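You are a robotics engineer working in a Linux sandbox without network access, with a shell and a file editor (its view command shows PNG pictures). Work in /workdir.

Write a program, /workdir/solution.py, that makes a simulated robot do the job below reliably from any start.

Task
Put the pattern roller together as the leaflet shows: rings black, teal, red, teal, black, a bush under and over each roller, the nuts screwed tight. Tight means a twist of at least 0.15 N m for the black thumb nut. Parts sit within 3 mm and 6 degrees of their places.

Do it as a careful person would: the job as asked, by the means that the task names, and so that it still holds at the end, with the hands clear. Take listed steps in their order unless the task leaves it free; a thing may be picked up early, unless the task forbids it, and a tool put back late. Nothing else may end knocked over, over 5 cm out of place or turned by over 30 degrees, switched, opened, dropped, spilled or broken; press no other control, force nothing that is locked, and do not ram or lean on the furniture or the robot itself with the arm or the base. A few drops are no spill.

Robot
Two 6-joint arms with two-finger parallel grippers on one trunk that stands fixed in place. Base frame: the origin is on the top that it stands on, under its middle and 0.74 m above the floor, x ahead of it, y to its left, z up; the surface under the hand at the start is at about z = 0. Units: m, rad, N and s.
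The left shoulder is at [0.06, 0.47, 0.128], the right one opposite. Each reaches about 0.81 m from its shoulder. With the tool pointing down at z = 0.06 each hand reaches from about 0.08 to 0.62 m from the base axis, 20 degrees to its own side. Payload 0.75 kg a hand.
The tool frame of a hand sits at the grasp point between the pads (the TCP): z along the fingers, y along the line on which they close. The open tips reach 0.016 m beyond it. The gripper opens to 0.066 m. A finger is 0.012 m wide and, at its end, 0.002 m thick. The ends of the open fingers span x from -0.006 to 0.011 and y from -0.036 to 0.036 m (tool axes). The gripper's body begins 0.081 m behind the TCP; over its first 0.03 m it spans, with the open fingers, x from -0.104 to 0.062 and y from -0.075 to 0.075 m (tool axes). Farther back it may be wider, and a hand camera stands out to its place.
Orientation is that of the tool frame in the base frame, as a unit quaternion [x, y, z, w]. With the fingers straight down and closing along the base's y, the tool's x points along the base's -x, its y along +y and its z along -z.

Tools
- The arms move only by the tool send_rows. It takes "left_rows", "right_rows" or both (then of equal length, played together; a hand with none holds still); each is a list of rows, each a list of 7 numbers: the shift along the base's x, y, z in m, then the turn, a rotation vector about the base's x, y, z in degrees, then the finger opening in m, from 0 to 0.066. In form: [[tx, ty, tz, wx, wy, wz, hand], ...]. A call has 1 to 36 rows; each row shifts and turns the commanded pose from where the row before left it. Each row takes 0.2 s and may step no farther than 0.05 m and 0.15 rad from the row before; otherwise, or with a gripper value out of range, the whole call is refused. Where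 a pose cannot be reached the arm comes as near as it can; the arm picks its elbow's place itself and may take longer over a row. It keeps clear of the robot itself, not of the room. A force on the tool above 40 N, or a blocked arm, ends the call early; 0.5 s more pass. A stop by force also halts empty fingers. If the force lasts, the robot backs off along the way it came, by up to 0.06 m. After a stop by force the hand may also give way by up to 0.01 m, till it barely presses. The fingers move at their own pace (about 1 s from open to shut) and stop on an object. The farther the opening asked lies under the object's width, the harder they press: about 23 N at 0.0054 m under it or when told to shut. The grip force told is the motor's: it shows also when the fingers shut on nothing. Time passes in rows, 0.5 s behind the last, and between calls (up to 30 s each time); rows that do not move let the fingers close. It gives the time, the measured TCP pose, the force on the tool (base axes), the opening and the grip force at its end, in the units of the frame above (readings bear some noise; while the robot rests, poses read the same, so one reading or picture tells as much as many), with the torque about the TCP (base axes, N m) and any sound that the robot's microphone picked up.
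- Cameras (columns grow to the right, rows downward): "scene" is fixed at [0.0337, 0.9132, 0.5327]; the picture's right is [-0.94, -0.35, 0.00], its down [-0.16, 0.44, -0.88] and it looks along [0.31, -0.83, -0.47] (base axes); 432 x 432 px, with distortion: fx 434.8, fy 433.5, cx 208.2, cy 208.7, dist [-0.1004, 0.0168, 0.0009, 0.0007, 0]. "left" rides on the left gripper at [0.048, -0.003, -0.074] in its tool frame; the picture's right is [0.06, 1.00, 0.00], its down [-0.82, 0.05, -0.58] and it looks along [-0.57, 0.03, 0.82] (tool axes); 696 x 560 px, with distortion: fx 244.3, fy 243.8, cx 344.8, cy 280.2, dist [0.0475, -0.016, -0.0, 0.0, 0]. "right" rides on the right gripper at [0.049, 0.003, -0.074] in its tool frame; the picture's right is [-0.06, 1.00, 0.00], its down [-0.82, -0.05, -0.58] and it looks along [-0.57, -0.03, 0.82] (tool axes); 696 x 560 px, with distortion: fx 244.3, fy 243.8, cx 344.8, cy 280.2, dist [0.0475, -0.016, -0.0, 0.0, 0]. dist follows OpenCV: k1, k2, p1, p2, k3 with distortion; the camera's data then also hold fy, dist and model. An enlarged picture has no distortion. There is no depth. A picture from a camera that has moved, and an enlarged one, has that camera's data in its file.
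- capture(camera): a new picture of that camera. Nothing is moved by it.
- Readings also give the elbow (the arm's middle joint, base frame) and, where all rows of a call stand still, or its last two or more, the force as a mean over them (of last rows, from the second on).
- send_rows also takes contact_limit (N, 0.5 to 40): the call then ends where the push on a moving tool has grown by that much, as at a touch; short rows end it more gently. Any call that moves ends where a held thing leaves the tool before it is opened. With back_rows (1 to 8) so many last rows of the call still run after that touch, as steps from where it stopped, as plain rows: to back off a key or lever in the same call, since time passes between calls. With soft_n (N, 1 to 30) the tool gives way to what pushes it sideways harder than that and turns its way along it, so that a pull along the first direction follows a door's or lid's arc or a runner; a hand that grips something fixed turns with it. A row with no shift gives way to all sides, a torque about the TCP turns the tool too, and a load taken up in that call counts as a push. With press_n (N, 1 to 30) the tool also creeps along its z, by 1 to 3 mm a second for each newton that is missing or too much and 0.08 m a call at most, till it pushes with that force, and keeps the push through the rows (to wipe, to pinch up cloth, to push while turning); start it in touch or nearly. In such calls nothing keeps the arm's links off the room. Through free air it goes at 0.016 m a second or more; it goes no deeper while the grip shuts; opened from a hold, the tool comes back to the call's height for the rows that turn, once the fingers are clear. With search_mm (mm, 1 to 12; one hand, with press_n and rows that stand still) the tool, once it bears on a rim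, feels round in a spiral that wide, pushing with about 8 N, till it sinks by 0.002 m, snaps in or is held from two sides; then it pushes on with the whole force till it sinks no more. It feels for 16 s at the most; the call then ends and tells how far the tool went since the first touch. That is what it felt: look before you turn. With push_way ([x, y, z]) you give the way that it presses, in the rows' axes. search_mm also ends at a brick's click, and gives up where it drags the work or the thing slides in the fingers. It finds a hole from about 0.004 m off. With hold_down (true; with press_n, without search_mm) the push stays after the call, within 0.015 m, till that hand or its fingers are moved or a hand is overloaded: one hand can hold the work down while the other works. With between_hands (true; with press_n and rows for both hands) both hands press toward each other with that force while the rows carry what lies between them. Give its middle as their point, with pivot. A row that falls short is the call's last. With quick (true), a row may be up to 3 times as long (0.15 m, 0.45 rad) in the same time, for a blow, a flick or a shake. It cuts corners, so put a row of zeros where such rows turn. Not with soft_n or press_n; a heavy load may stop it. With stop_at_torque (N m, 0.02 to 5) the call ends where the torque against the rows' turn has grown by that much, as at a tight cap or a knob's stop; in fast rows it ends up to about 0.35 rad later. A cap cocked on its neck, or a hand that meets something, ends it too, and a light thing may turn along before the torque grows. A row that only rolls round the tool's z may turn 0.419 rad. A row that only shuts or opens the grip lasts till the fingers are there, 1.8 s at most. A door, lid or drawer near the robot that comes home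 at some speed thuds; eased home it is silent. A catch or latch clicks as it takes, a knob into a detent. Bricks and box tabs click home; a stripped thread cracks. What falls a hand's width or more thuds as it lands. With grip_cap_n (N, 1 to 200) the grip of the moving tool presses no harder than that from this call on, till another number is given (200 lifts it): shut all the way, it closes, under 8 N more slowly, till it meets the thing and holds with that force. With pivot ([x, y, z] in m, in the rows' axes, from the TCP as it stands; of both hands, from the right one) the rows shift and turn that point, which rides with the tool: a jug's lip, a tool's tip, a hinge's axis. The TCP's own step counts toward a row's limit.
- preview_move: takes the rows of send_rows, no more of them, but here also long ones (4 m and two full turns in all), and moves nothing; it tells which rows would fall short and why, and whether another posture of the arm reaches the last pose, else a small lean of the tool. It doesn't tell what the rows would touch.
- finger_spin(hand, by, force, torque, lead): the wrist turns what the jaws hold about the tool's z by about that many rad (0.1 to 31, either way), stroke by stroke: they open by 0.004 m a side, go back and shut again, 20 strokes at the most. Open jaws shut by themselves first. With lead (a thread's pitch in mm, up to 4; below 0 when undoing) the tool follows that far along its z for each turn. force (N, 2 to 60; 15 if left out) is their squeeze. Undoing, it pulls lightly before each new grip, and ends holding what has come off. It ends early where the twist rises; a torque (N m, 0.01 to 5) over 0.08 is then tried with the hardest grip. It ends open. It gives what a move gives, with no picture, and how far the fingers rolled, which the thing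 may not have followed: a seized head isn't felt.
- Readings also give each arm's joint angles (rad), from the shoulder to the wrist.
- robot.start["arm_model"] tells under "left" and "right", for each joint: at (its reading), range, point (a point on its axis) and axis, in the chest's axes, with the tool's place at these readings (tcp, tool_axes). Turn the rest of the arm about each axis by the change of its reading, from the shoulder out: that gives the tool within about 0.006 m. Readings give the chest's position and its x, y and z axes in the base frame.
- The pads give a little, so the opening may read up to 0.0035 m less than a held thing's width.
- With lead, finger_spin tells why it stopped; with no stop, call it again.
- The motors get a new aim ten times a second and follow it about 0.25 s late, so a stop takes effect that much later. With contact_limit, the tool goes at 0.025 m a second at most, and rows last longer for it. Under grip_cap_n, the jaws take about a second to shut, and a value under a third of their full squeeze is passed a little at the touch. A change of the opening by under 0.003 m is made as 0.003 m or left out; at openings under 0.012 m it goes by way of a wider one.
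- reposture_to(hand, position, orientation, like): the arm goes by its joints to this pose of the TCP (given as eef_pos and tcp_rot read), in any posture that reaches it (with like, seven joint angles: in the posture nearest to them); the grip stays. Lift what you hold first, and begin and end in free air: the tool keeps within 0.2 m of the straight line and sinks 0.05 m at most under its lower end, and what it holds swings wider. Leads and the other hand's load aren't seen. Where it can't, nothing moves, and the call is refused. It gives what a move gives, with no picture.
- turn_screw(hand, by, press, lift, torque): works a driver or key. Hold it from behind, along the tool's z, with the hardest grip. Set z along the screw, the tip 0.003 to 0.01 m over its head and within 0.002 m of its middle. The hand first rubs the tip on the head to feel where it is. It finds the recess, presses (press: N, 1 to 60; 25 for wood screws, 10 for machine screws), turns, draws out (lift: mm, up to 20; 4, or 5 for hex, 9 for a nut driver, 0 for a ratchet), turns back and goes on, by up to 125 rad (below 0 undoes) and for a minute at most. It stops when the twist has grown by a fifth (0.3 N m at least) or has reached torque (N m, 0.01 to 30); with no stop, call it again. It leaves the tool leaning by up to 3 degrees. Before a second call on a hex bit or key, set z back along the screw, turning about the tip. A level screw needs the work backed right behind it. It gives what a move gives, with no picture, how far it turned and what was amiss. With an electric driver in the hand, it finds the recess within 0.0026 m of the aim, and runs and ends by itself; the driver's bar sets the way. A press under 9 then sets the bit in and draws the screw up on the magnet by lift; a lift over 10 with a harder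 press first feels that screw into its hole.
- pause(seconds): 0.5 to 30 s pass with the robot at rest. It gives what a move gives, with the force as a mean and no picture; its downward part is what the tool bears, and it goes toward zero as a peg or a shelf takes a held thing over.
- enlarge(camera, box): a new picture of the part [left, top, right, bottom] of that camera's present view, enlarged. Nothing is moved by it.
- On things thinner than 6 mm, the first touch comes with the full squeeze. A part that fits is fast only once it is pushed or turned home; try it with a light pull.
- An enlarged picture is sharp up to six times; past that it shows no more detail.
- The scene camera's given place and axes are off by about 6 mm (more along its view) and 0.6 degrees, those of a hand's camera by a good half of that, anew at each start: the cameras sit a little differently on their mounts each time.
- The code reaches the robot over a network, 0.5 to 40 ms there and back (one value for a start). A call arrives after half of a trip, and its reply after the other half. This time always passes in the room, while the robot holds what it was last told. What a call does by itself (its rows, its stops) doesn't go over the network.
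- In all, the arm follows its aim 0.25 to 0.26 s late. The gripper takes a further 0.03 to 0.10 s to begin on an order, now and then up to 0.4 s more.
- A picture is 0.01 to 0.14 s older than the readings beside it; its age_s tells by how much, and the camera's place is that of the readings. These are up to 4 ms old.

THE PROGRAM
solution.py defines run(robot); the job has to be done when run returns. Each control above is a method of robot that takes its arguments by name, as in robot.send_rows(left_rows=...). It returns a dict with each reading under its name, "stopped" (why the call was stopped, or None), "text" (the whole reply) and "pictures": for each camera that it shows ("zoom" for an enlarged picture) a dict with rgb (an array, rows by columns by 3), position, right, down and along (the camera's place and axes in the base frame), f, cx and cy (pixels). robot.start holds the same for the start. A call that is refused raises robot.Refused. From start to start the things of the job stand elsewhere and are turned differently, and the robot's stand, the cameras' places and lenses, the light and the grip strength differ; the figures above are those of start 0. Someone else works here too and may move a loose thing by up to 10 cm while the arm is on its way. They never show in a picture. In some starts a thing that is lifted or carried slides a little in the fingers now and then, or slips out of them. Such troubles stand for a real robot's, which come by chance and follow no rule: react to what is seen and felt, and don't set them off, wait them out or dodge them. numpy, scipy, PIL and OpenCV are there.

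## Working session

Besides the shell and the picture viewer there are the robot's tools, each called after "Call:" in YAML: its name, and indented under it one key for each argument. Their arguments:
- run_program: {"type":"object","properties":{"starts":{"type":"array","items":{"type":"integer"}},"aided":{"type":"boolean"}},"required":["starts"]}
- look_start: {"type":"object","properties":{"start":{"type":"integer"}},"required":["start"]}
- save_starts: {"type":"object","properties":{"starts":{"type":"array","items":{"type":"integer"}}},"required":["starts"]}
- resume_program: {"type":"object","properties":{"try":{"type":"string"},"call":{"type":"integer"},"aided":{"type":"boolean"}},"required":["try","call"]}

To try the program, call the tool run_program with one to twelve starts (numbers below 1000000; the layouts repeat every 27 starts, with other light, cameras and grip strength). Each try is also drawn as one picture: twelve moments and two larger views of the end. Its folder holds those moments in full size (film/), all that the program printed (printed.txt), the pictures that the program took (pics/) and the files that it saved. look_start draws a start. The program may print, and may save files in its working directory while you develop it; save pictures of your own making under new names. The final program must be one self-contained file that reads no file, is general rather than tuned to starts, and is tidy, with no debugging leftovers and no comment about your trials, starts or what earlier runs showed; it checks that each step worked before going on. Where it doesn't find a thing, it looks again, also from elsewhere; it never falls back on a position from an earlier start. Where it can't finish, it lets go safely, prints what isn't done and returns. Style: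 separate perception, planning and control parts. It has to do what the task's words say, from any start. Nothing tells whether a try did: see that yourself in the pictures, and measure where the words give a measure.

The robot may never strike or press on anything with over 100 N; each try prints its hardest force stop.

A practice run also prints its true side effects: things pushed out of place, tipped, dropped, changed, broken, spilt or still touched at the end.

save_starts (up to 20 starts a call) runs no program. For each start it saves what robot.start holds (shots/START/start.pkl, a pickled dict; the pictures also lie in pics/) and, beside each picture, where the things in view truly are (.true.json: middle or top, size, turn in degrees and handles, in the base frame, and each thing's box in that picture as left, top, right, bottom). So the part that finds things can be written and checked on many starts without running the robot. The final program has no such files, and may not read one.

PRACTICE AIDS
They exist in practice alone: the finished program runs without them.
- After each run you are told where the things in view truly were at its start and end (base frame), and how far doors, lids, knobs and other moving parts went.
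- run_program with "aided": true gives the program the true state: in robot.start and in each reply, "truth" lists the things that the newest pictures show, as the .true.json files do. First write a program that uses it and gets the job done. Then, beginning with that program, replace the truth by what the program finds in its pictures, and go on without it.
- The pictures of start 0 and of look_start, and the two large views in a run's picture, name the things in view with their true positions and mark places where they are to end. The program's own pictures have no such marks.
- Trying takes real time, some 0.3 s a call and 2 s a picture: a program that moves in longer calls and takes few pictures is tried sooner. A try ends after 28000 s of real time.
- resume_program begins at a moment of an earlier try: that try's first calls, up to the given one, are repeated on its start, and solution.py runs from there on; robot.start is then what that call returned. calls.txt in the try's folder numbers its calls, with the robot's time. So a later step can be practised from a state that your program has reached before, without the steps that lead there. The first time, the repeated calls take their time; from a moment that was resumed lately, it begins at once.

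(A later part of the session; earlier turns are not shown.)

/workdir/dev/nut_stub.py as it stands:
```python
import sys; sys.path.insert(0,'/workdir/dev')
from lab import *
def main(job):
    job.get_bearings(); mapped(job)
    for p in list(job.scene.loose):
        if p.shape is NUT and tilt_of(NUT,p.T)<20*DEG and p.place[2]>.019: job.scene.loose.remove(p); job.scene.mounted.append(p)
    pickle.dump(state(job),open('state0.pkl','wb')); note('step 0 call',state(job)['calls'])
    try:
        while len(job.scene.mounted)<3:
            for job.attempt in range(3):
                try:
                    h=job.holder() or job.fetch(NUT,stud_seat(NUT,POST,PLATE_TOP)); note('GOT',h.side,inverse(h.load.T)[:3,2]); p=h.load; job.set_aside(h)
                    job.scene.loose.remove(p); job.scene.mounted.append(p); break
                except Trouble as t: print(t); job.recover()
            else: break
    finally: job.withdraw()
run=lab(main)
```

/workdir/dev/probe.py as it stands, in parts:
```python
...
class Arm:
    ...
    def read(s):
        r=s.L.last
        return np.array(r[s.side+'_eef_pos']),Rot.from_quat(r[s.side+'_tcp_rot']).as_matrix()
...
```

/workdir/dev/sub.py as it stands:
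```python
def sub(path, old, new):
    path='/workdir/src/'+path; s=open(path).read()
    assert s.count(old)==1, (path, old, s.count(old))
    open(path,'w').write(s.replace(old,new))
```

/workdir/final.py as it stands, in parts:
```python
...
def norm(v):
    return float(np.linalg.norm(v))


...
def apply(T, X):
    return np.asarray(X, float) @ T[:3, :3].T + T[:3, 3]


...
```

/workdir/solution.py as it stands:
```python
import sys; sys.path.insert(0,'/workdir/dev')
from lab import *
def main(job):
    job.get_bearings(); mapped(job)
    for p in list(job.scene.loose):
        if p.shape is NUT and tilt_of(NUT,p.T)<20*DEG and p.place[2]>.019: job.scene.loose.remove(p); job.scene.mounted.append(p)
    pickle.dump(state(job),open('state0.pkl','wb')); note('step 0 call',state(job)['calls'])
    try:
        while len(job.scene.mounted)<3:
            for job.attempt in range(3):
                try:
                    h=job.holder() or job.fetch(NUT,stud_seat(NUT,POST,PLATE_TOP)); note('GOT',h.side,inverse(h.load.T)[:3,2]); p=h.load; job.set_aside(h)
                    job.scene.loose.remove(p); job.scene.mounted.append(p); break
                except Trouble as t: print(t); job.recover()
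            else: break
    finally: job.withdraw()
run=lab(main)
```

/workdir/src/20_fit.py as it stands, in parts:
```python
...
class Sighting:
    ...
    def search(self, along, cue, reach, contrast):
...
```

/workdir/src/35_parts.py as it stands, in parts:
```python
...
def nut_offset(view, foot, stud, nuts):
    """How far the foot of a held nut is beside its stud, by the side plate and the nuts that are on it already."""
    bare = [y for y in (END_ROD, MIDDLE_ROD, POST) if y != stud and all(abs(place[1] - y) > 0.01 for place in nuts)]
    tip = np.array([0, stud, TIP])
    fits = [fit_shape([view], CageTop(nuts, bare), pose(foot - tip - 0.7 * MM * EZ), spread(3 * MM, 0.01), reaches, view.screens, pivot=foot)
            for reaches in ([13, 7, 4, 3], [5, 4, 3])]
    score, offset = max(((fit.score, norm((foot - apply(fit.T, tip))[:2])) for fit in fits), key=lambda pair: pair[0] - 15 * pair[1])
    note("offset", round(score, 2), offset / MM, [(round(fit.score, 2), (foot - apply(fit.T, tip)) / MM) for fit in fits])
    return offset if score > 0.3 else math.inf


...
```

```bash
cd /workdir && python - <<'E'
import glob,re
for run in sorted(glob.glob('runs/03[345]_*')):
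    L=open(run+'/out.txt').read().split('\n')
    for i,l in enumerate(L):
        if ' on stud ' in l and '[' in l:
            blk=L[i:i+9]; g=lambda key:next((x for x in blk if key in x),'')
            side=[x for x in L[:i] if ' plan ' in x][-1].split()[3][0]
            nxt=next((x for x in L[i+1:i+60] if x.startswith('thumb') or 'seated' in x),'')
            off=g(' offset '); m=re.findall(r'\((\d\.\d+), array\(\[(.*?)\]\)',off)
            print(run[5:8],run[-3:],side,re.search(r'\[.*\]',l).group(0).ljust(17),(re.search(r'\[.*\]',g('started')) or [''])[0].ljust(17),' '.join(off.split()[3:5]),' '.join('%s(%s)'%(a,b.replace(' ','')) for a,b in m[:2]),'OK' if 'seated' in nxt else nxt.split(': ')[1][-32:] if nxt else '')
E
```

```text
033 139 l [-0.5 -1.   9.2]  [-2.8 -1.  10.1]  0.67 167  OK
033 139 l [-0.6 -1.3  6.9]  [ 0.7 -1.8  6.2]  0.67 103  he thumb nut has missed its stud
033 139 l [ 0.6 -0.6  8.4]  [ 0.1 -2.9  2.6]  0.65 106  he thumb nut has missed its stud
033 139 l [-0.  -0.9  7. ]  [-0.8 -1.1  6.6]  0.69 111  he thumb nut has missed its stud
033 139 l [-0.8 -0.6  7.8]  [-3.3 -1.8  6.6]  0.72 118  he thumb nut has missed its stud
033 139 l [-0.8 -0.9  7.5]  [-0.1 -1.9  7.2]  0.65 106  he thumb nut has missed its stud
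033 139 l [-0.4 -0.8  6.9]  [-0.3 -1.1  7.1]  0.64 110  OK
033 139 r [ 1.2 -0.5  7.7]  [0.3 1.4 9.4]     0.95 116  OK
033 158 l [-0.5 -0.3  7.3]  [-2.3  0.1  9.4]  0.73 164  OK
033 158 l [-0.8 -0.1  7.3]  [ 0.2 -0.5  9. ]  0.72 124  OK
033 161 l [-0.8 -0.4  8.9]  [-1.9 -0.4 10.7]  0.73 170  OK
033 161 l [-0.2 -0.5  8.3]  [ 0.1 -0.9  9.7]  0.78 125  OK
033 161 r [1.1 0.8 8.4]     [ 0.6  0.4 10.2]  0.94 115  OK
033 162 l [-0.4 -0.4  8.3]  [-2.2  0.   9.2]  0.040 177  he thumb nut has missed its stud
033 162 l [-0.   0.1  8.4]  [-1.4 -0.8  9.2]  0.030 175  he thumb nut has missed its stud
033 162 l [ 0.4 -0.3  8.5]  [-2.   0.6  9.8]  0.71 169  OK
033 162 l [-0.  -0.6  8.3]  [-2.2 -0.5  8.7]  0.35 127  OK
033 162 r [ 0.5 -0.   7.8]  [-1.  -2.4 10.2]  0.94 126  OK
033 163 l [ 0.1 -0.   7.2]  [-2.3  1.7  9.9]  0.10 184  OK
033 163 l [ 0.4 -0.5  6. ]  [0.7 0.1 6.5]     0.72 121  OK
033 163 r [2.3 0.1 7.3]     [ 1.   0.8 10.5]  0.93 117  OK
033 164 l [-0.3 -0.2  8. ]  [-1.8  0.6 10.6]  0.29 184  OK
033 164 l [ 1.7 -0.2  7.2]  [ 2.6 -0.6  8.1]  0.69 114  OK
033 164 r [ 1.1 -0.3  7. ]  [ 1.6 -1.   9. ]  0.93 122  OK
033 165 l [-0.2 -0.4  8. ]  [-0.1  0.1 10.5]  0.73 160  OK
033 165 l [ 1.5 -0.4  7.1]  [2.5 0.1 8.3]     0.75 115  OK
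033 165 r [0.6 0.1 7.8]     [0.4 1.2 8.7]     0.93 115  OK
033 166 l [-1.4 -0.8  7.4]  [-2.  -1.2 11. ]  0.75 161  OK
033 166 l [-0.9 -0.3  7.3]  [-1.1 -0.5  9.3]  0.70 116  OK
033 166 r [-0.1  0.4  6.1]  [0.4 1.3 8. ]     0.92 116  OK
033 167 l [-0.5 -0.4  7.8]  [-1.8 -1.1  9. ]  0.73 155  OK
033 167 l [-0.4 -0.9  7.3]  [-0.3 -1.5  7.1]  0.72 118  OK
033 167 r [-0.6  0.   8.7]  [0.  1.2 8.6]     0.95 113  OK
033 168 l [-0.3  0.3  7.7]  [-1.5  2.1  8.2]  0.75 159  OK
033 168 l [ 0.5 -0.1  6.9]  [1.1 0.1 7.6]     0.75 117  the left wrist was held up
033 168 r [0.9 0.8 7.5]     [-0.7 -0.4 11.7]  0.94 121  OK
033 169 l [-0.7 -1.4  8.4]  [-1.9 -1.3 11.5]  0.080 183  he thumb nut has missed its stud
033 169 l [-0.6  0.8  8.3]  [-1.   4.1 14.3]  0.10 192  he thumb nut has missed its stud
033 169 l [ 0.1 -1.4  7.5]  [-0.8  0.8 10.1]  0.10 181  OK
033 169 l [-0.2 -1.7  7.4]  [ 0.4 -1.5  8. ]  0.030 113  OK
033 169 r [ 1.2 -0.6  7.7]  [1.4 0.4 9.2]     0.020 115  OK
033 170 l [0.7 0.1 9.6]     [ 0.9  0.8 10.2]  0.80 156  OK
033 170 l [ 0.2 -0.1  7.7]  [-1.  -0.1 10. ]  0.79 131  OK
033 170 r [ 1.1 -0.3  7.6]  [ 0.3 -1.7  9.7]  0.96 118  OK
034 158 r [1.8 1.3 7. ]     [-1.5  1.4 10.8]  0.71 1.59 0.71(0.6,1.5,1.6) 0.69(0.6,1.4,1.7) OK
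035 171 l [ 0.9 -1.   8.3]  [-0.7  3.6 12.8]  0.52 1.12 0.52(0.9,-0.8,0.6) 0.52(0.8,-0.8,0.6) OK
035 171 l [ 0.6 -0.6  7.6]  [-0.8  1.9  9.7]  0.62 0.94 0.62(0.6,-0.7,0.1) 0.62(0.6,-0.6,0.) OK
035 171 r [ 1.6 -0.7  8.2]  [1.4 0.1 9.1]     0.64 0.84 0.63(0.3,-0.7,1.5) 0.64(0.3,-0.8,1.4) OK
035 173 l [ 0.1 -0.2  8.5]  [-2.5  3.2 12.2]  0.71 1.88 0.71(1.6,-1.,1.) 0.34(1.7,-0.1,1.8) OK
035 173 l [ 0.7 -0.9  8.2]  [ 1.  -0.2  9.2]  0.56 1.91 0.56(1.6,-1.1,1.) 0.2(0.8,-0.6,-1.6) OK
035 173 r [1.  0.2 8.8]     [-0.3  1.4 10.7]  0.65 0.43 0.65(0.,-0.4,1.2) 0.65(0.,-0.4,1.2) OK
035 174 l [-0.5 -0.2  7.8]  [-0.2  0.6  9.7]  0.65 0.12 0.65(0.,0.1,-0.1) 0.65(0.,0.1,-0.1) OK
035 174 l [-0.8 -0.6  7.9]  [-0.4  0.2 10.3]  0.62 1.71 0.62(1.7,-0.2,0.1) 0.19(1.8,-0.2,0.4) OK
035 174 r [0.5 0.6 8.2]     [-2.   0.5 12.3]  0.42 2.54 0.42(-2.4,0.8,1.9) 0.04(-0.2,-0.1,0.7) OK
035 175 l [ 0.7 -0.4  9.3]  [ 3. -3. 12.]     0.77 0.69 0.77(0.7,-0.1,2.4) 0.77(0.7,-0.1,2.4) OK
035 175 l [0.6 0.  8.8]     [-1.6 -2.1 10.9]  0.57 0.44 0.57(0.7,-1.4,0.9) 0.57(0.4,0.,0.2) OK
035 175 r [ 0.3 -0.1  8.5]  [0.9 0.3 7.8]     0.60 0.92 0.6(0.9,-0.2,1.5) 0.6(0.9,-0.2,1.5) OK
035 177 l [0.6 0.2 8.8]     [ 2.7  2.6 10.3]  0.66 4.22 0.66(3.5,2.3,2.) 0.13(0.5,0.6,1.1) he thumb nut has missed its stud
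035 177 l [-0.8 -0.3  8.3]  [-3.4 -0.4  9.3]  0.65 1.62 0.65(1.6,-0.4,1.2) 0.52(1.4,-0.2,1.4) OK
035 177 l [ 1.6 -1.4  7.8]  [ 1.8 -0.8  8.6]  0.57 0.60 0.57(0.6,-0.2,-0.2) 0.56(0.5,-0.2,-0.2) OK
035 177 r [ 1.3 -0.3  8.2]  [ 0.3 -0.9 10.3]  0.71 1.52 0.71(0.6,1.4,1.1) 0.71(0.6,1.4,1.2) OK
035 178 l [-0.4 -0.5  7.4]  [-0.9  0.1  8.4]  0.71 2.37 0.71(2.2,-0.9,3.) 0.59(0.6,-1.3,0.4) OK
035 178 l [-0.6 -1.4  8.1]  [ 3.7 -0.8 11.3]  0.080 1.09 0.08(-0.5,-1.,-1.8) 0.07(-0.1,-0.6,-0.4) he thumb nut has missed its stud
035 178 l [-1.  -1.   7.1]  [-1.5 -0.6  8.1]  0.60 0.81 0.6(0.7,-0.5,-0.1) 0.6(0.7,-0.4,-0.1) OK
035 178 r [0.2 0.  8.7]     [-0.7 -0.2  9.4]  0.73 1.79 0.73(0.5,1.7,1.4) 0.64(0.6,-0.3,1.3) OK
035 181 l [-0.9  0.6  9.5]  [-3.4  1.7 12.2]  0.55 2.66 0.55(-0.6,2.6,3.6) 0.5(-0.6,1.7,3.6) the fingers missed the thumb nut
035 181 l [ 1.7  0.3 12.1]  [4.5 3.  9.1]       can't be made out in the fingers
035 181 l [ 1.1 -0.3  9.7]  [ 3.  -0.4  9. ]  0.77 3.47 0.77(2.2,2.7,4.5) 0.58(1.4,2.,3.1) he thumb nut has missed its stud
035 181 l [-0.9 -0.7  9.1]  [-3.9 -1.6  9.3]  0.72 0.95 0.72(0.3,-0.9,0.5) 0.69(0.3,-0.6,0.7) OK
035 181 l [ 0.  -0.3  8.9]  [-2.3 -2.7 11. ]  0.63 1.72 0.63(0.9,-1.5,2.) 0.61(0.8,-0.8,1.9) OK
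035 181 r [0.3 0.4 8.1]     [1.1 0.7 8.9]     0.61 0.12 0.62(-0.1,-0.9,2.) 0.61(-0.,-0.1,2.) OK
035 182 l [ 0.1 -0.1  7.8]  [-1.1  3.2 10.9]  0.73 1.48 0.73(1.5,-0.1,2.2) 0.63(0.3,-0.7,0.4) OK
035 182 l [0.2 0.2 8.7]     [-2.3  1.   9.8]  0.57 1.04 0.55(1.1,-0.,1.) 0.57(1.,0.3,0.9) OK
035 182 r [-0.2  0.1  8.1]  [-0.4  0.1 12.2]  0.71 1.59 0.71(0.2,1.6,1.2) 0.65(0.2,1.,1.5) OK
035 183 l [-1.4 -0.7  7.4]  [-3.3  0.8  9.7]  0.68 1.64 0.68(1.6,0.,2.5) 0.61(-0.1,-1.,-0.2) OK
035 183 l [0.2 0.2 8.2]     [-1.2 -1.4  9.9]  0.59 0.89 0.59(0.8,-0.4,0.6) 0.59(0.8,-0.4,0.6) OK
035 185 l [ 0.6 -0.1  8.4]  [0.6 1.1 9.1]     0.74 1.33 0.74(0.9,-0.9,0.8) 0.34(1.7,-0.,2.4) OK
035 185 l [ 0.8 -0.8  7.6]  [ 2.3 -2.9  6.1]  0.58 1.51 0.58(1.3,-0.7,1.4) 0.4(1.,-0.7,0.7) OK
035 186 l [-0.6 -1.   8.1]  [-2.   0.1 11.9]  0.70 1.89 0.7(1.8,-0.5,1.1) 0.53(1.8,-0.4,0.9) OK
035 186 l [-0.9 -0.1  9.1]  [-1.4 -0.6 11.7]  0.62 1.48 0.61(1.4,-0.6,2.) 0.62(1.4,-0.4,2.2) OK
035 186 r [ 2.4 -0.   7.1]  [ 0.8  1.9 10.4]  0.70 1.53 0.7(0.2,1.5,1.3) 0.62(0.2,0.4,1.4) OK
035 196 l [-0.2  0.1  7.8]  [0.1 0.2 8.6]     0.63 1.50 0.63(1.5,-0.3,0.4) 0.62(1.4,0.2,0.7) OK
035 196 l [ 0.3 -0.1  6.5]  [-0.7  0.5  7.8]  0.56 0.67 0.56(0.6,-0.3,0.9) 0.56(0.6,-0.3,0.8) OK
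035 196 l [ 0.5 -1.1  6.2]                      the right wrist was held up
```

```bash
cd /workdir && python - <<'E'
import sys; sys.path.insert(0,'dev')
from sub import sub
sub('35_parts.py','''    """How far the foot of a held nut is beside its stud, by the side plate and the nuts that are on it already."""''','''    """How far the foot of a held nut is from its stud, by the side plate and the nuts that are on it already. Height is seen less well."""''')
sub('35_parts.py','''norm((foot - apply(fit.T, tip))[:2])) for fit in fits)''','''norm((foot - apply(fit.T, tip)) * (1, 1, 0.4))) for fit in fits)''')
E
python dev/build.py final.py; cp dev/nut_stub.py solution.py
```

```text
lines 2445 longest 146
```

Call:
run_program:
  starts: [183,185,104,131,129,114]

```text
start 183: the program ran to its end; ended at 166 s after 75 calls; force stops 0; side effects: none; picture: runs/037_start183/film.png
truly, at the start (base frame, m): white bush middle [0.396, 0.047, 0.019], turned -25.0 degrees; white bush middle [0.512, 0.367, 0.019], turned 160.0 degrees; white bush middle [0.403, 0.313, 0.019], turned -23.0 degrees; white bush middle [0.293, 0.435, 0.019], turned -158.0 degrees; foam feed roller middle [0.482, -0.168, 0.062], turned 121.0 degrees; black stripe ring middle [0.441, 0.41, 0.021], turned -179.0 degrees; teal dot ring middle [0.233, 0.069, 0.023], turned -141.0 degrees; red leaf ring middle [0.277, 0.215, 0.032], turned 11.0 degrees; teal dot ring middle [0.181, 0.353, 0.021], turned -40.0 degrees; black stripe ring middle [0.402, 0.197, 0.021], turned -10.0 degrees; roller handle middle [0.265, -0.277, 0.07], turned -90.0 degrees; blue side plate middle [0.455, 0.04, 0.029], turned -90.0 degrees; black thumb nut middle [0.528, -0.238, 0.01], turned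 -19.0 degrees; black thumb nut middle [0.325, -0.251, 0.024], turned 12.0 degrees; black thumb nut middle [0.35, -0.205, 0.024], turned -163.0 degrees; roller cage middle [0.33, 0.04, 0.094], turned -90.0 degrees
truly, at the end (base frame, m): white bush middle [0.396, 0.047, 0.019], turned -25.0 degrees; white bush middle [0.512, 0.367, 0.019], turned 160.0 degrees; white bush middle [0.403, 0.313, 0.019], turned -23.0 degrees; white bush middle [0.293, 0.435, 0.019], turned -158.0 degrees; foam feed roller middle [0.482, -0.168, 0.062], turned 121.0 degrees; black stripe ring middle [0.441, 0.41, 0.021], turned -179.0 degrees; teal dot ring middle [0.233, 0.069, 0.023], turned -141.0 degrees; red leaf ring middle [0.277, 0.215, 0.032], turned 11.0 degrees; teal dot ring middle [0.18, 0.353, 0.021], turned -40.0 degrees; black stripe ring middle [0.402, 0.197, 0.021], turned -10.0 degrees; roller handle middle [0.265, -0.277, 0.07], turned -90.0 degrees; blue side plate middle [0.455, 0.04, 0.029], turned -90.0 degrees; black thumb nut middle [0.47, -0.32, 0.024], turned -77.0 degrees; black thumb nut middle [0.325, -0.251, 0.024], turned 12.0 degrees; black thumb nut middle [0.35, -0.205, 0.024], turned -163.0 degrees; cork block middle [0.35, -0.49, 0.014], turned 0.0 degrees

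start 185: the program ran to its end; ended at 263 s after 122 calls; force stops 0; side effects: none; picture: runs/037_start185/film.png
truly, at the start (base frame, m): white bush middle [0.399, 0.051, 0.019], turned 84.0 degrees; white bush middle [0.494, 0.425, 0.019], turned -133.0 degrees; white bush middle [0.329, 0.378, 0.019], turned 88.0 degrees; white bush middle [0.396, 0.401, 0.019], turned 48.0 degrees; foam feed roller middle [0.336, -0.165, 0.062], turned 179.0 degrees; black stripe ring middle [0.396, 0.3, 0.021], turned 86.0 degrees; teal dot ring middle [0.265, 0.21, 0.023], turned -90.0 degrees; red leaf ring middle [0.187, 0.233, 0.032], turned 41.0 degrees; teal dot ring middle [0.252, 0.074, 0.023], turned -90.0 degrees; black stripe ring middle [0.381, 0.196, 0.021], turned 49.0 degrees; roller handle middle [0.265, -0.277, 0.07], turned -90.0 degrees; blue side plate middle [0.455, 0.04, 0.029], turned -90.0 degrees; black thumb nut middle [0.431, -0.378, 0.024], turned 151.0 degrees; black thumb nut middle [0.337, -0.449, 0.012], turned 80.0 degrees; black thumb nut middle [0.368, -0.241, 0.024], turned 89.0 degrees; roller cage middle [0.33, 0.04, 0.094], turned -90.0 degrees
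truly, at the end (base frame, m): white bush middle [0.399, 0.051, 0.019], turned 84.0 degrees; white bush middle [0.494, 0.425, 0.019], turned -133.0 degrees; white bush middle [0.329, 0.378, 0.019], turned 88.0 degrees; white bush middle [0.396, 0.401, 0.019], turned 48.0 degrees; foam feed roller middle [0.336, -0.165, 0.062], turned 179.0 degrees; black stripe ring middle [0.396, 0.3, 0.021], turned 86.0 degrees; teal dot ring middle [0.265, 0.21, 0.023], turned -90.0 degrees; red leaf ring middle [0.187, 0.233, 0.032], turned 41.0 degrees; teal dot ring middle [0.252, 0.074, 0.023], turned -90.0 degrees; black stripe ring middle [0.381, 0.196, 0.021], turned 49.0 degrees; roller handle middle [0.265, -0.277, 0.07], turned -90.0 degrees; blue side plate middle [0.455, 0.04, 0.029], turned -90.0 degrees; black thumb nut middle [0.431, -0.378, 0.024], turned 151.0 degrees; black thumb nut middle [0.471, -0.3, 0.024], turned -154.0 degrees; black thumb nut middle [0.368, -0.241, 0.024], turned 89.0 degrees; cork block middle [0.35, -0.49, 0.014], turned 0.0 degrees

start 104: the program ran to its end; ended at 245 s after 116 calls; force stops 0; side effects: none; picture: runs/037_start104/film.png
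truly, at the start (base frame, m): white bush middle [0.399, 0.051, 0.019], turned 84.0 degrees; white bush middle [0.494, 0.425, 0.019], turned -133.0 degrees; white bush middle [0.329, 0.378, 0.019], turned 88.0 degrees; white bush middle [0.396, 0.401, 0.019], turned 48.0 degrees; foam feed roller middle [0.336, -0.165, 0.062], turned 179.0 degrees; black stripe ring middle [0.396, 0.3, 0.021], turned 86.0 degrees; teal dot ring middle [0.265, 0.21, 0.023], turned -90.0 degrees; red leaf ring middle [0.187, 0.233, 0.032], turned 41.0 degrees; teal dot ring middle [0.252, 0.074, 0.023], turned -90.0 degrees; black stripe ring middle [0.381, 0.196, 0.021], turned 49.0 degrees; roller handle middle [0.265, -0.277, 0.07], turned -90.0 degrees; blue side plate middle [0.455, 0.04, 0.029], turned -90.0 degrees; black thumb nut middle [0.431, -0.378, 0.024], turned 151.0 degrees; black thumb nut middle [0.337, -0.449, 0.012], turned 80.0 degrees; black thumb nut middle [0.368, -0.241, 0.024], turned 89.0 degrees; roller cage middle [0.33, 0.04, 0.094], turned -90.0 degrees
truly, at the end (base frame, m): white bush middle [0.399, 0.051, 0.019], turned 84.0 degrees; white bush middle [0.494, 0.425, 0.019], turned -133.0 degrees; white bush middle [0.329, 0.378, 0.019], turned 88.0 degrees; white bush middle [0.396, 0.401, 0.019], turned 48.0 degrees; foam feed roller middle [0.336, -0.165, 0.062], turned 179.0 degrees; black stripe ring middle [0.396, 0.3, 0.021], turned 86.0 degrees; teal dot ring middle [0.265, 0.21, 0.023], turned -90.0 degrees; red leaf ring middle [0.187, 0.233, 0.032], turned 41.0 degrees; teal dot ring middle [0.252, 0.074, 0.023], turned -90.0 degrees; black stripe ring middle [0.381, 0.196, 0.021], turned 49.0 degrees; roller handle middle [0.265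, -0.277, 0.07], turned -90.0 degrees; blue side plate middle [0.455, 0.04, 0.029], turned -90.0 degrees; black thumb nut middle [0.431, -0.378, 0.024], turned 151.0 degrees; black thumb nut middle [0.47, -0.3, 0.024], turned -139.0 degrees; black thumb nut middle [0.368, -0.241, 0.024], turned 89.0 degrees; cork block middle [0.35, -0.49, 0.014], turned 0.0 degrees

start 131: the program ran to its end; ended at 236 s after 113 calls; force stops 0; side effects: none; picture: runs/037_start131/film.png
truly, at the start (base frame, m): white bush middle [0.399, 0.051, 0.019], turned 84.0 degrees; white bush middle [0.494, 0.425, 0.019], turned -133.0 degrees; white bush middle [0.329, 0.378, 0.019], turned 88.0 degrees; white bush middle [0.396, 0.401, 0.019], turned 48.0 degrees; foam feed roller middle [0.336, -0.165, 0.062], turned 179.0 degrees; black stripe ring middle [0.396, 0.3, 0.021], turned 86.0 degrees; teal dot ring middle [0.265, 0.21, 0.023], turned -90.0 degrees; red leaf ring middle [0.187, 0.233, 0.032], turned 41.0 degrees; teal dot ring middle [0.252, 0.074, 0.023], turned -90.0 degrees; black stripe ring middle [0.381, 0.196, 0.021], turned 49.0 degrees; roller handle middle [0.265, -0.277, 0.07], turned -90.0 degrees; blue side plate middle [0.455, 0.04, 0.029], turned -90.0 degrees; black thumb nut middle [0.431, -0.378, 0.024], turned 151.0 degrees; black thumb nut middle [0.337, -0.449, 0.012], turned 80.0 degrees; black thumb nut middle [0.368, -0.241, 0.024], turned 89.0 degrees; roller cage middle [0.33, 0.04, 0.094], turned -90.0 degrees
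truly, at the end (base frame, m): white bush middle [0.399, 0.051, 0.019], turned 84.0 degrees; white bush middle [0.494, 0.425, 0.019], turned -133.0 degrees; white bush middle [0.329, 0.378, 0.019], turned 88.0 degrees; white bush middle [0.396, 0.401, 0.019], turned 48.0 degrees; foam feed roller middle [0.336, -0.165, 0.062], turned 179.0 degrees; black stripe ring middle [0.396, 0.3, 0.021], turned 86.0 degrees; teal dot ring middle [0.265, 0.21, 0.023], turned -90.0 degrees; red leaf ring middle [0.187, 0.233, 0.032], turned 41.0 degrees; teal dot ring middle [0.252, 0.074, 0.023], turned -90.0 degrees; black stripe ring middle [0.381, 0.196, 0.021], turned 49.0 degrees; roller handle middle [0.265, -0.277, 0.07], turned -90.0 degrees; blue side plate middle [0.455, 0.04, 0.029], turned -90.0 degrees; black thumb nut middle [0.431, -0.378, 0.024], turned 151.0 degrees; black thumb nut middle [0.471, -0.3, 0.024], turned -141.0 degrees; black thumb nut middle [0.368, -0.241, 0.024], turned 89.0 degrees; cork block middle [0.35, -0.49, 0.014], turned 0.0 degrees

start 129: the program ran to its end; ended at 189 s after 90 calls; force stops 0; side effects: none; picture: runs/037_start129/film.png
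truly, at the start (base frame, m): white bush middle [0.396, 0.047, 0.019], turned -25.0 degrees; white bush middle [0.512, 0.367, 0.019], turned 160.0 degrees; white bush middle [0.403, 0.313, 0.019], turned -23.0 degrees; white bush middle [0.293, 0.435, 0.019], turned -158.0 degrees; foam feed roller middle [0.482, -0.168, 0.062], turned 121.0 degrees; black stripe ring middle [0.441, 0.41, 0.021], turned -179.0 degrees; teal dot ring middle [0.233, 0.069, 0.023], turned -141.0 degrees; red leaf ring middle [0.277, 0.215, 0.032], turned 11.0 degrees; teal dot ring middle [0.181, 0.353, 0.021], turned -40.0 degrees; black stripe ring middle [0.402, 0.197, 0.021], turned -10.0 degrees; roller handle middle [0.265, -0.277, 0.07], turned -90.0 degrees; blue side plate middle [0.455, 0.04, 0.029], turned -90.0 degrees; black thumb nut middle [0.325, -0.251, 0.024], turned 12.0 degrees; black thumb nut middle [0.35, -0.205, 0.024], turned -163.0 degrees; roller cage middle [0.33, 0.04, 0.094], turned -90.0 degrees; roller board middle [0.35, 0.02, 0.027], turned -90.0 degrees
truly, at the end (base frame, m): white bush middle [0.396, 0.047, 0.019], turned -25.0 degrees; white bush middle [0.512, 0.367, 0.019], turned 160.0 degrees; white bush middle [0.403, 0.313, 0.019], turned -23.0 degrees; white bush middle [0.293, 0.435, 0.019], turned -158.0 degrees; foam feed roller middle [0.482, -0.168, 0.062], turned 121.0 degrees; black stripe ring middle [0.441, 0.41, 0.021], turned -179.0 degrees; teal dot ring middle [0.233, 0.069, 0.023], turned -141.0 degrees; red leaf ring middle [0.277, 0.215, 0.032], turned 11.0 degrees; teal dot ring middle [0.181, 0.353, 0.021], turned -40.0 degrees; black stripe ring middle [0.402, 0.197, 0.021], turned -10.0 degrees; roller handle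 middle [0.265, -0.277, 0.07], turned -90.0 degrees; blue side plate middle [0.455, 0.04, 0.029], turned -90.0 degrees; black thumb nut middle [0.469, -0.319, 0.024], turned -35.0 degrees; black thumb nut middle [0.325, -0.251, 0.024], turned 12.0 degrees; black thumb nut middle [0.35, -0.205, 0.024], turned -163.0 degrees; cork block middle [0.35, -0.49, 0.014], turned 0.0 degrees

start 114: the program ran to its end; ended at 234 s after 113 calls; force stops 0; side effects: none; picture: runs/037_start114/film.png
truly, at the start (base frame, m): white bush middle [0.388, 0.054, 0.019], turned -74.0 degrees; white bush middle [0.334, 0.419, 0.019], turned -131.0 degrees; white bush middle [0.39, 0.421, 0.019], turned 165.0 degrees; white bush middle [0.502, 0.374, 0.019], turned -133.0 degrees; foam feed roller middle [0.487, -0.161, 0.062], turned 106.0 degrees; black stripe ring middle [0.265, 0.435, 0.021], turned 170.0 degrees; teal dot ring middle [0.255, 0.301, 0.023], turned -131.0 degrees; red leaf ring middle [0.365, 0.34, 0.032], turned -90.0 degrees; teal dot ring middle [0.171, 0.116, 0.018], turned -66.0 degrees; black stripe ring middle [0.479, 0.236, 0.021], turned -106.0 degrees; roller handle middle [0.265, -0.277, 0.07], turned -90.0 degrees; blue side plate middle [0.455, 0.04, 0.029], turned -90.0 degrees; black thumb nut middle [0.571, -0.376, 0.012], turned -139.0 degrees; black thumb nut middle [0.169, -0.206, 0.01], turned -29.0 degrees; roller cage middle [0.33, 0.04, 0.094], turned -90.0 degrees; roller board middle [0.35, 0.02, 0.027], turned -90.0 degrees
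truly, at the end (base frame, m): white bush middle [0.388, 0.054, 0.019], turned -74.0 degrees; white bush middle [0.334, 0.419, 0.019], turned -131.0 degrees; white bush middle [0.39, 0.421, 0.019], turned 165.0 degrees; white bush middle [0.502, 0.374, 0.019], turned -133.0 degrees; foam feed roller middle [0.487, -0.161, 0.062], turned 107.0 degrees; black stripe ring middle [0.265, 0.435, 0.021], turned 170.0 degrees; teal dot ring middle [0.255, 0.301, 0.023], turned -131.0 degrees; red leaf ring middle [0.365, 0.34, 0.032], turned -90.0 degrees; teal dot ring middle [0.171, 0.116, 0.018], turned -66.0 degrees; black stripe ring middle [0.479, 0.236, 0.021], turned -106.0 degrees; roller handle middle [0.265, -0.277, 0.07], turned -90.0 degrees; blue side plate middle [0.455, 0.04, 0.029], turned -90.0 degrees; black thumb nut middle [0.207, -0.036, 0.024], turned 132.0 degrees; black thumb nut middle [0.42, -0.313, 0.024], turned 69.0 degrees; black thumb nut middle [0.49, -0.338, 0.024], turned -63.0 degrees; cork block middle [0.35, -0.49, 0.014], turned 0.0 degrees
```

```bash
cd /workdir && python dev/build.py solution.py && wc -l solution.py && python -c "import ast;ast.parse(open('solution.py').read())" && grep -n "note(\|pickle\|open(" solution.py | head -20; ls runs | tail -20
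```

```text
lines 2445 longest 146
2445 solution.py
035_start186
035_start196
036_start102
036_start103
036_start104
036_start133
036_start183
036_start185
036_start196
036_start84
036_start85
036_start87
036_start94
036_start98
037_start104
037_start114
037_start129
037_start131
037_start183
037_start185
```

```bash
cd /workdir && ls -la solution.py && head -60 solution.py && tail -40 solution.py
```

```text
-rw-r--r-- 1 agent agent 121993 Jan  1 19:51 solution.py
"""Assembles the pattern roller: bushes, rings, foam roller, handle, side plate and thumb nuts."""
import os

os.environ.setdefault("OPENBLAS_NUM_THREADS", "1")

import contextlib
import copy
import functools
import itertools
import math
from collections import namedtuple

import cv2
import numpy as np
from scipy.spatial.transform import Rotation

cv2.setNumThreads(1)

MM = 0.001
DEG = math.pi / 180
EX, EY, EZ = np.eye(3)


class Trouble(Exception):
    """A step did not work out."""


# ======================================================================================
# Geometry
# ======================================================================================

def unit(v):
    v = np.asarray(v, float)
    return v / np.maximum(np.linalg.norm(v, axis=-1, keepdims=True), 1e-12)


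def norm(v):
    return float(np.linalg.norm(v))


def cross(a, b):
    return np.array([a[1] * b[2] - a[2] * b[1], a[2] * b[0] - a[0] * b[2], a[0] * b[1] - a[1] * b[0]])


def skew(v):
    return np.array([[0, -v[2], v[1]], [v[2], 0, -v[0]], [-v[1], v[0], 0]])


def turn(v):
    """Rotation matrix of a rotation vector."""
    return cv2.Rodrigues(np.asarray(v, float))[0]


def turn_vector(R):
    """Rotation vector of a rotation matrix."""
    v = np.array([R[2, 1] - R[1, 2], R[0, 2] - R[2, 0], R[1, 0] - R[0, 1]]) / 2
    sine, cosine = norm(v), (np.trace(R) - 1) / 2
    if cosine < -0.99:
        return Rotation.from_matrix(R).as_rotvec()
    return v if sine < 1e-9 else v * math.atan2(sine, cosine) / sine

    def recover(self):
        """Notes a part that has left the fingers, and sets one down that has failed twice as it is held."""
        hand = self.holder()
        if hand and not hand.has_load:
            self.note_lost(hand.load.shape, hand.tool[:3, 3])
            hand.load = None
        elif hand:
            hand.load.failures += 1
            if hand.load.failures > 1:
                with contextlib.suppress(Trouble):
                    self.set_aside(hand)

    def do(self, steps):
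        for step in steps:
            self.do_step(*step)
            self.steps_done += 1

    def withdraw(self):
        """Sets down what is still held, and takes both hands clear."""
        for hand in sorted(self.hands, key=lambda hand: hand in self.parked):
            for action in (self.set_aside,) * bool(hand.load and hand.has_load) + (self.park,):
                try:
                    action(hand)
                except Trouble as trouble:
                    print(f"Withdrawing the {hand.side} hand: {trouble}")


def run(robot):
    job = Job(robot)
    try:
        job.get_bearings()
        job.clear_round_cage()
        job.do(STEPS)
        job.go_over_nuts()
        print("The pattern roller is assembled.")
    except Trouble as trouble:
        missing = ", ".join(f"{shape.name} ({STUD_NAMES[stud]})" for shape, stud, _ in STEPS[job.steps_done:])
        print(f"Stopped because {trouble}. Not done: {missing or 'the last check of the nuts'}.")
    job.withdraw()
```

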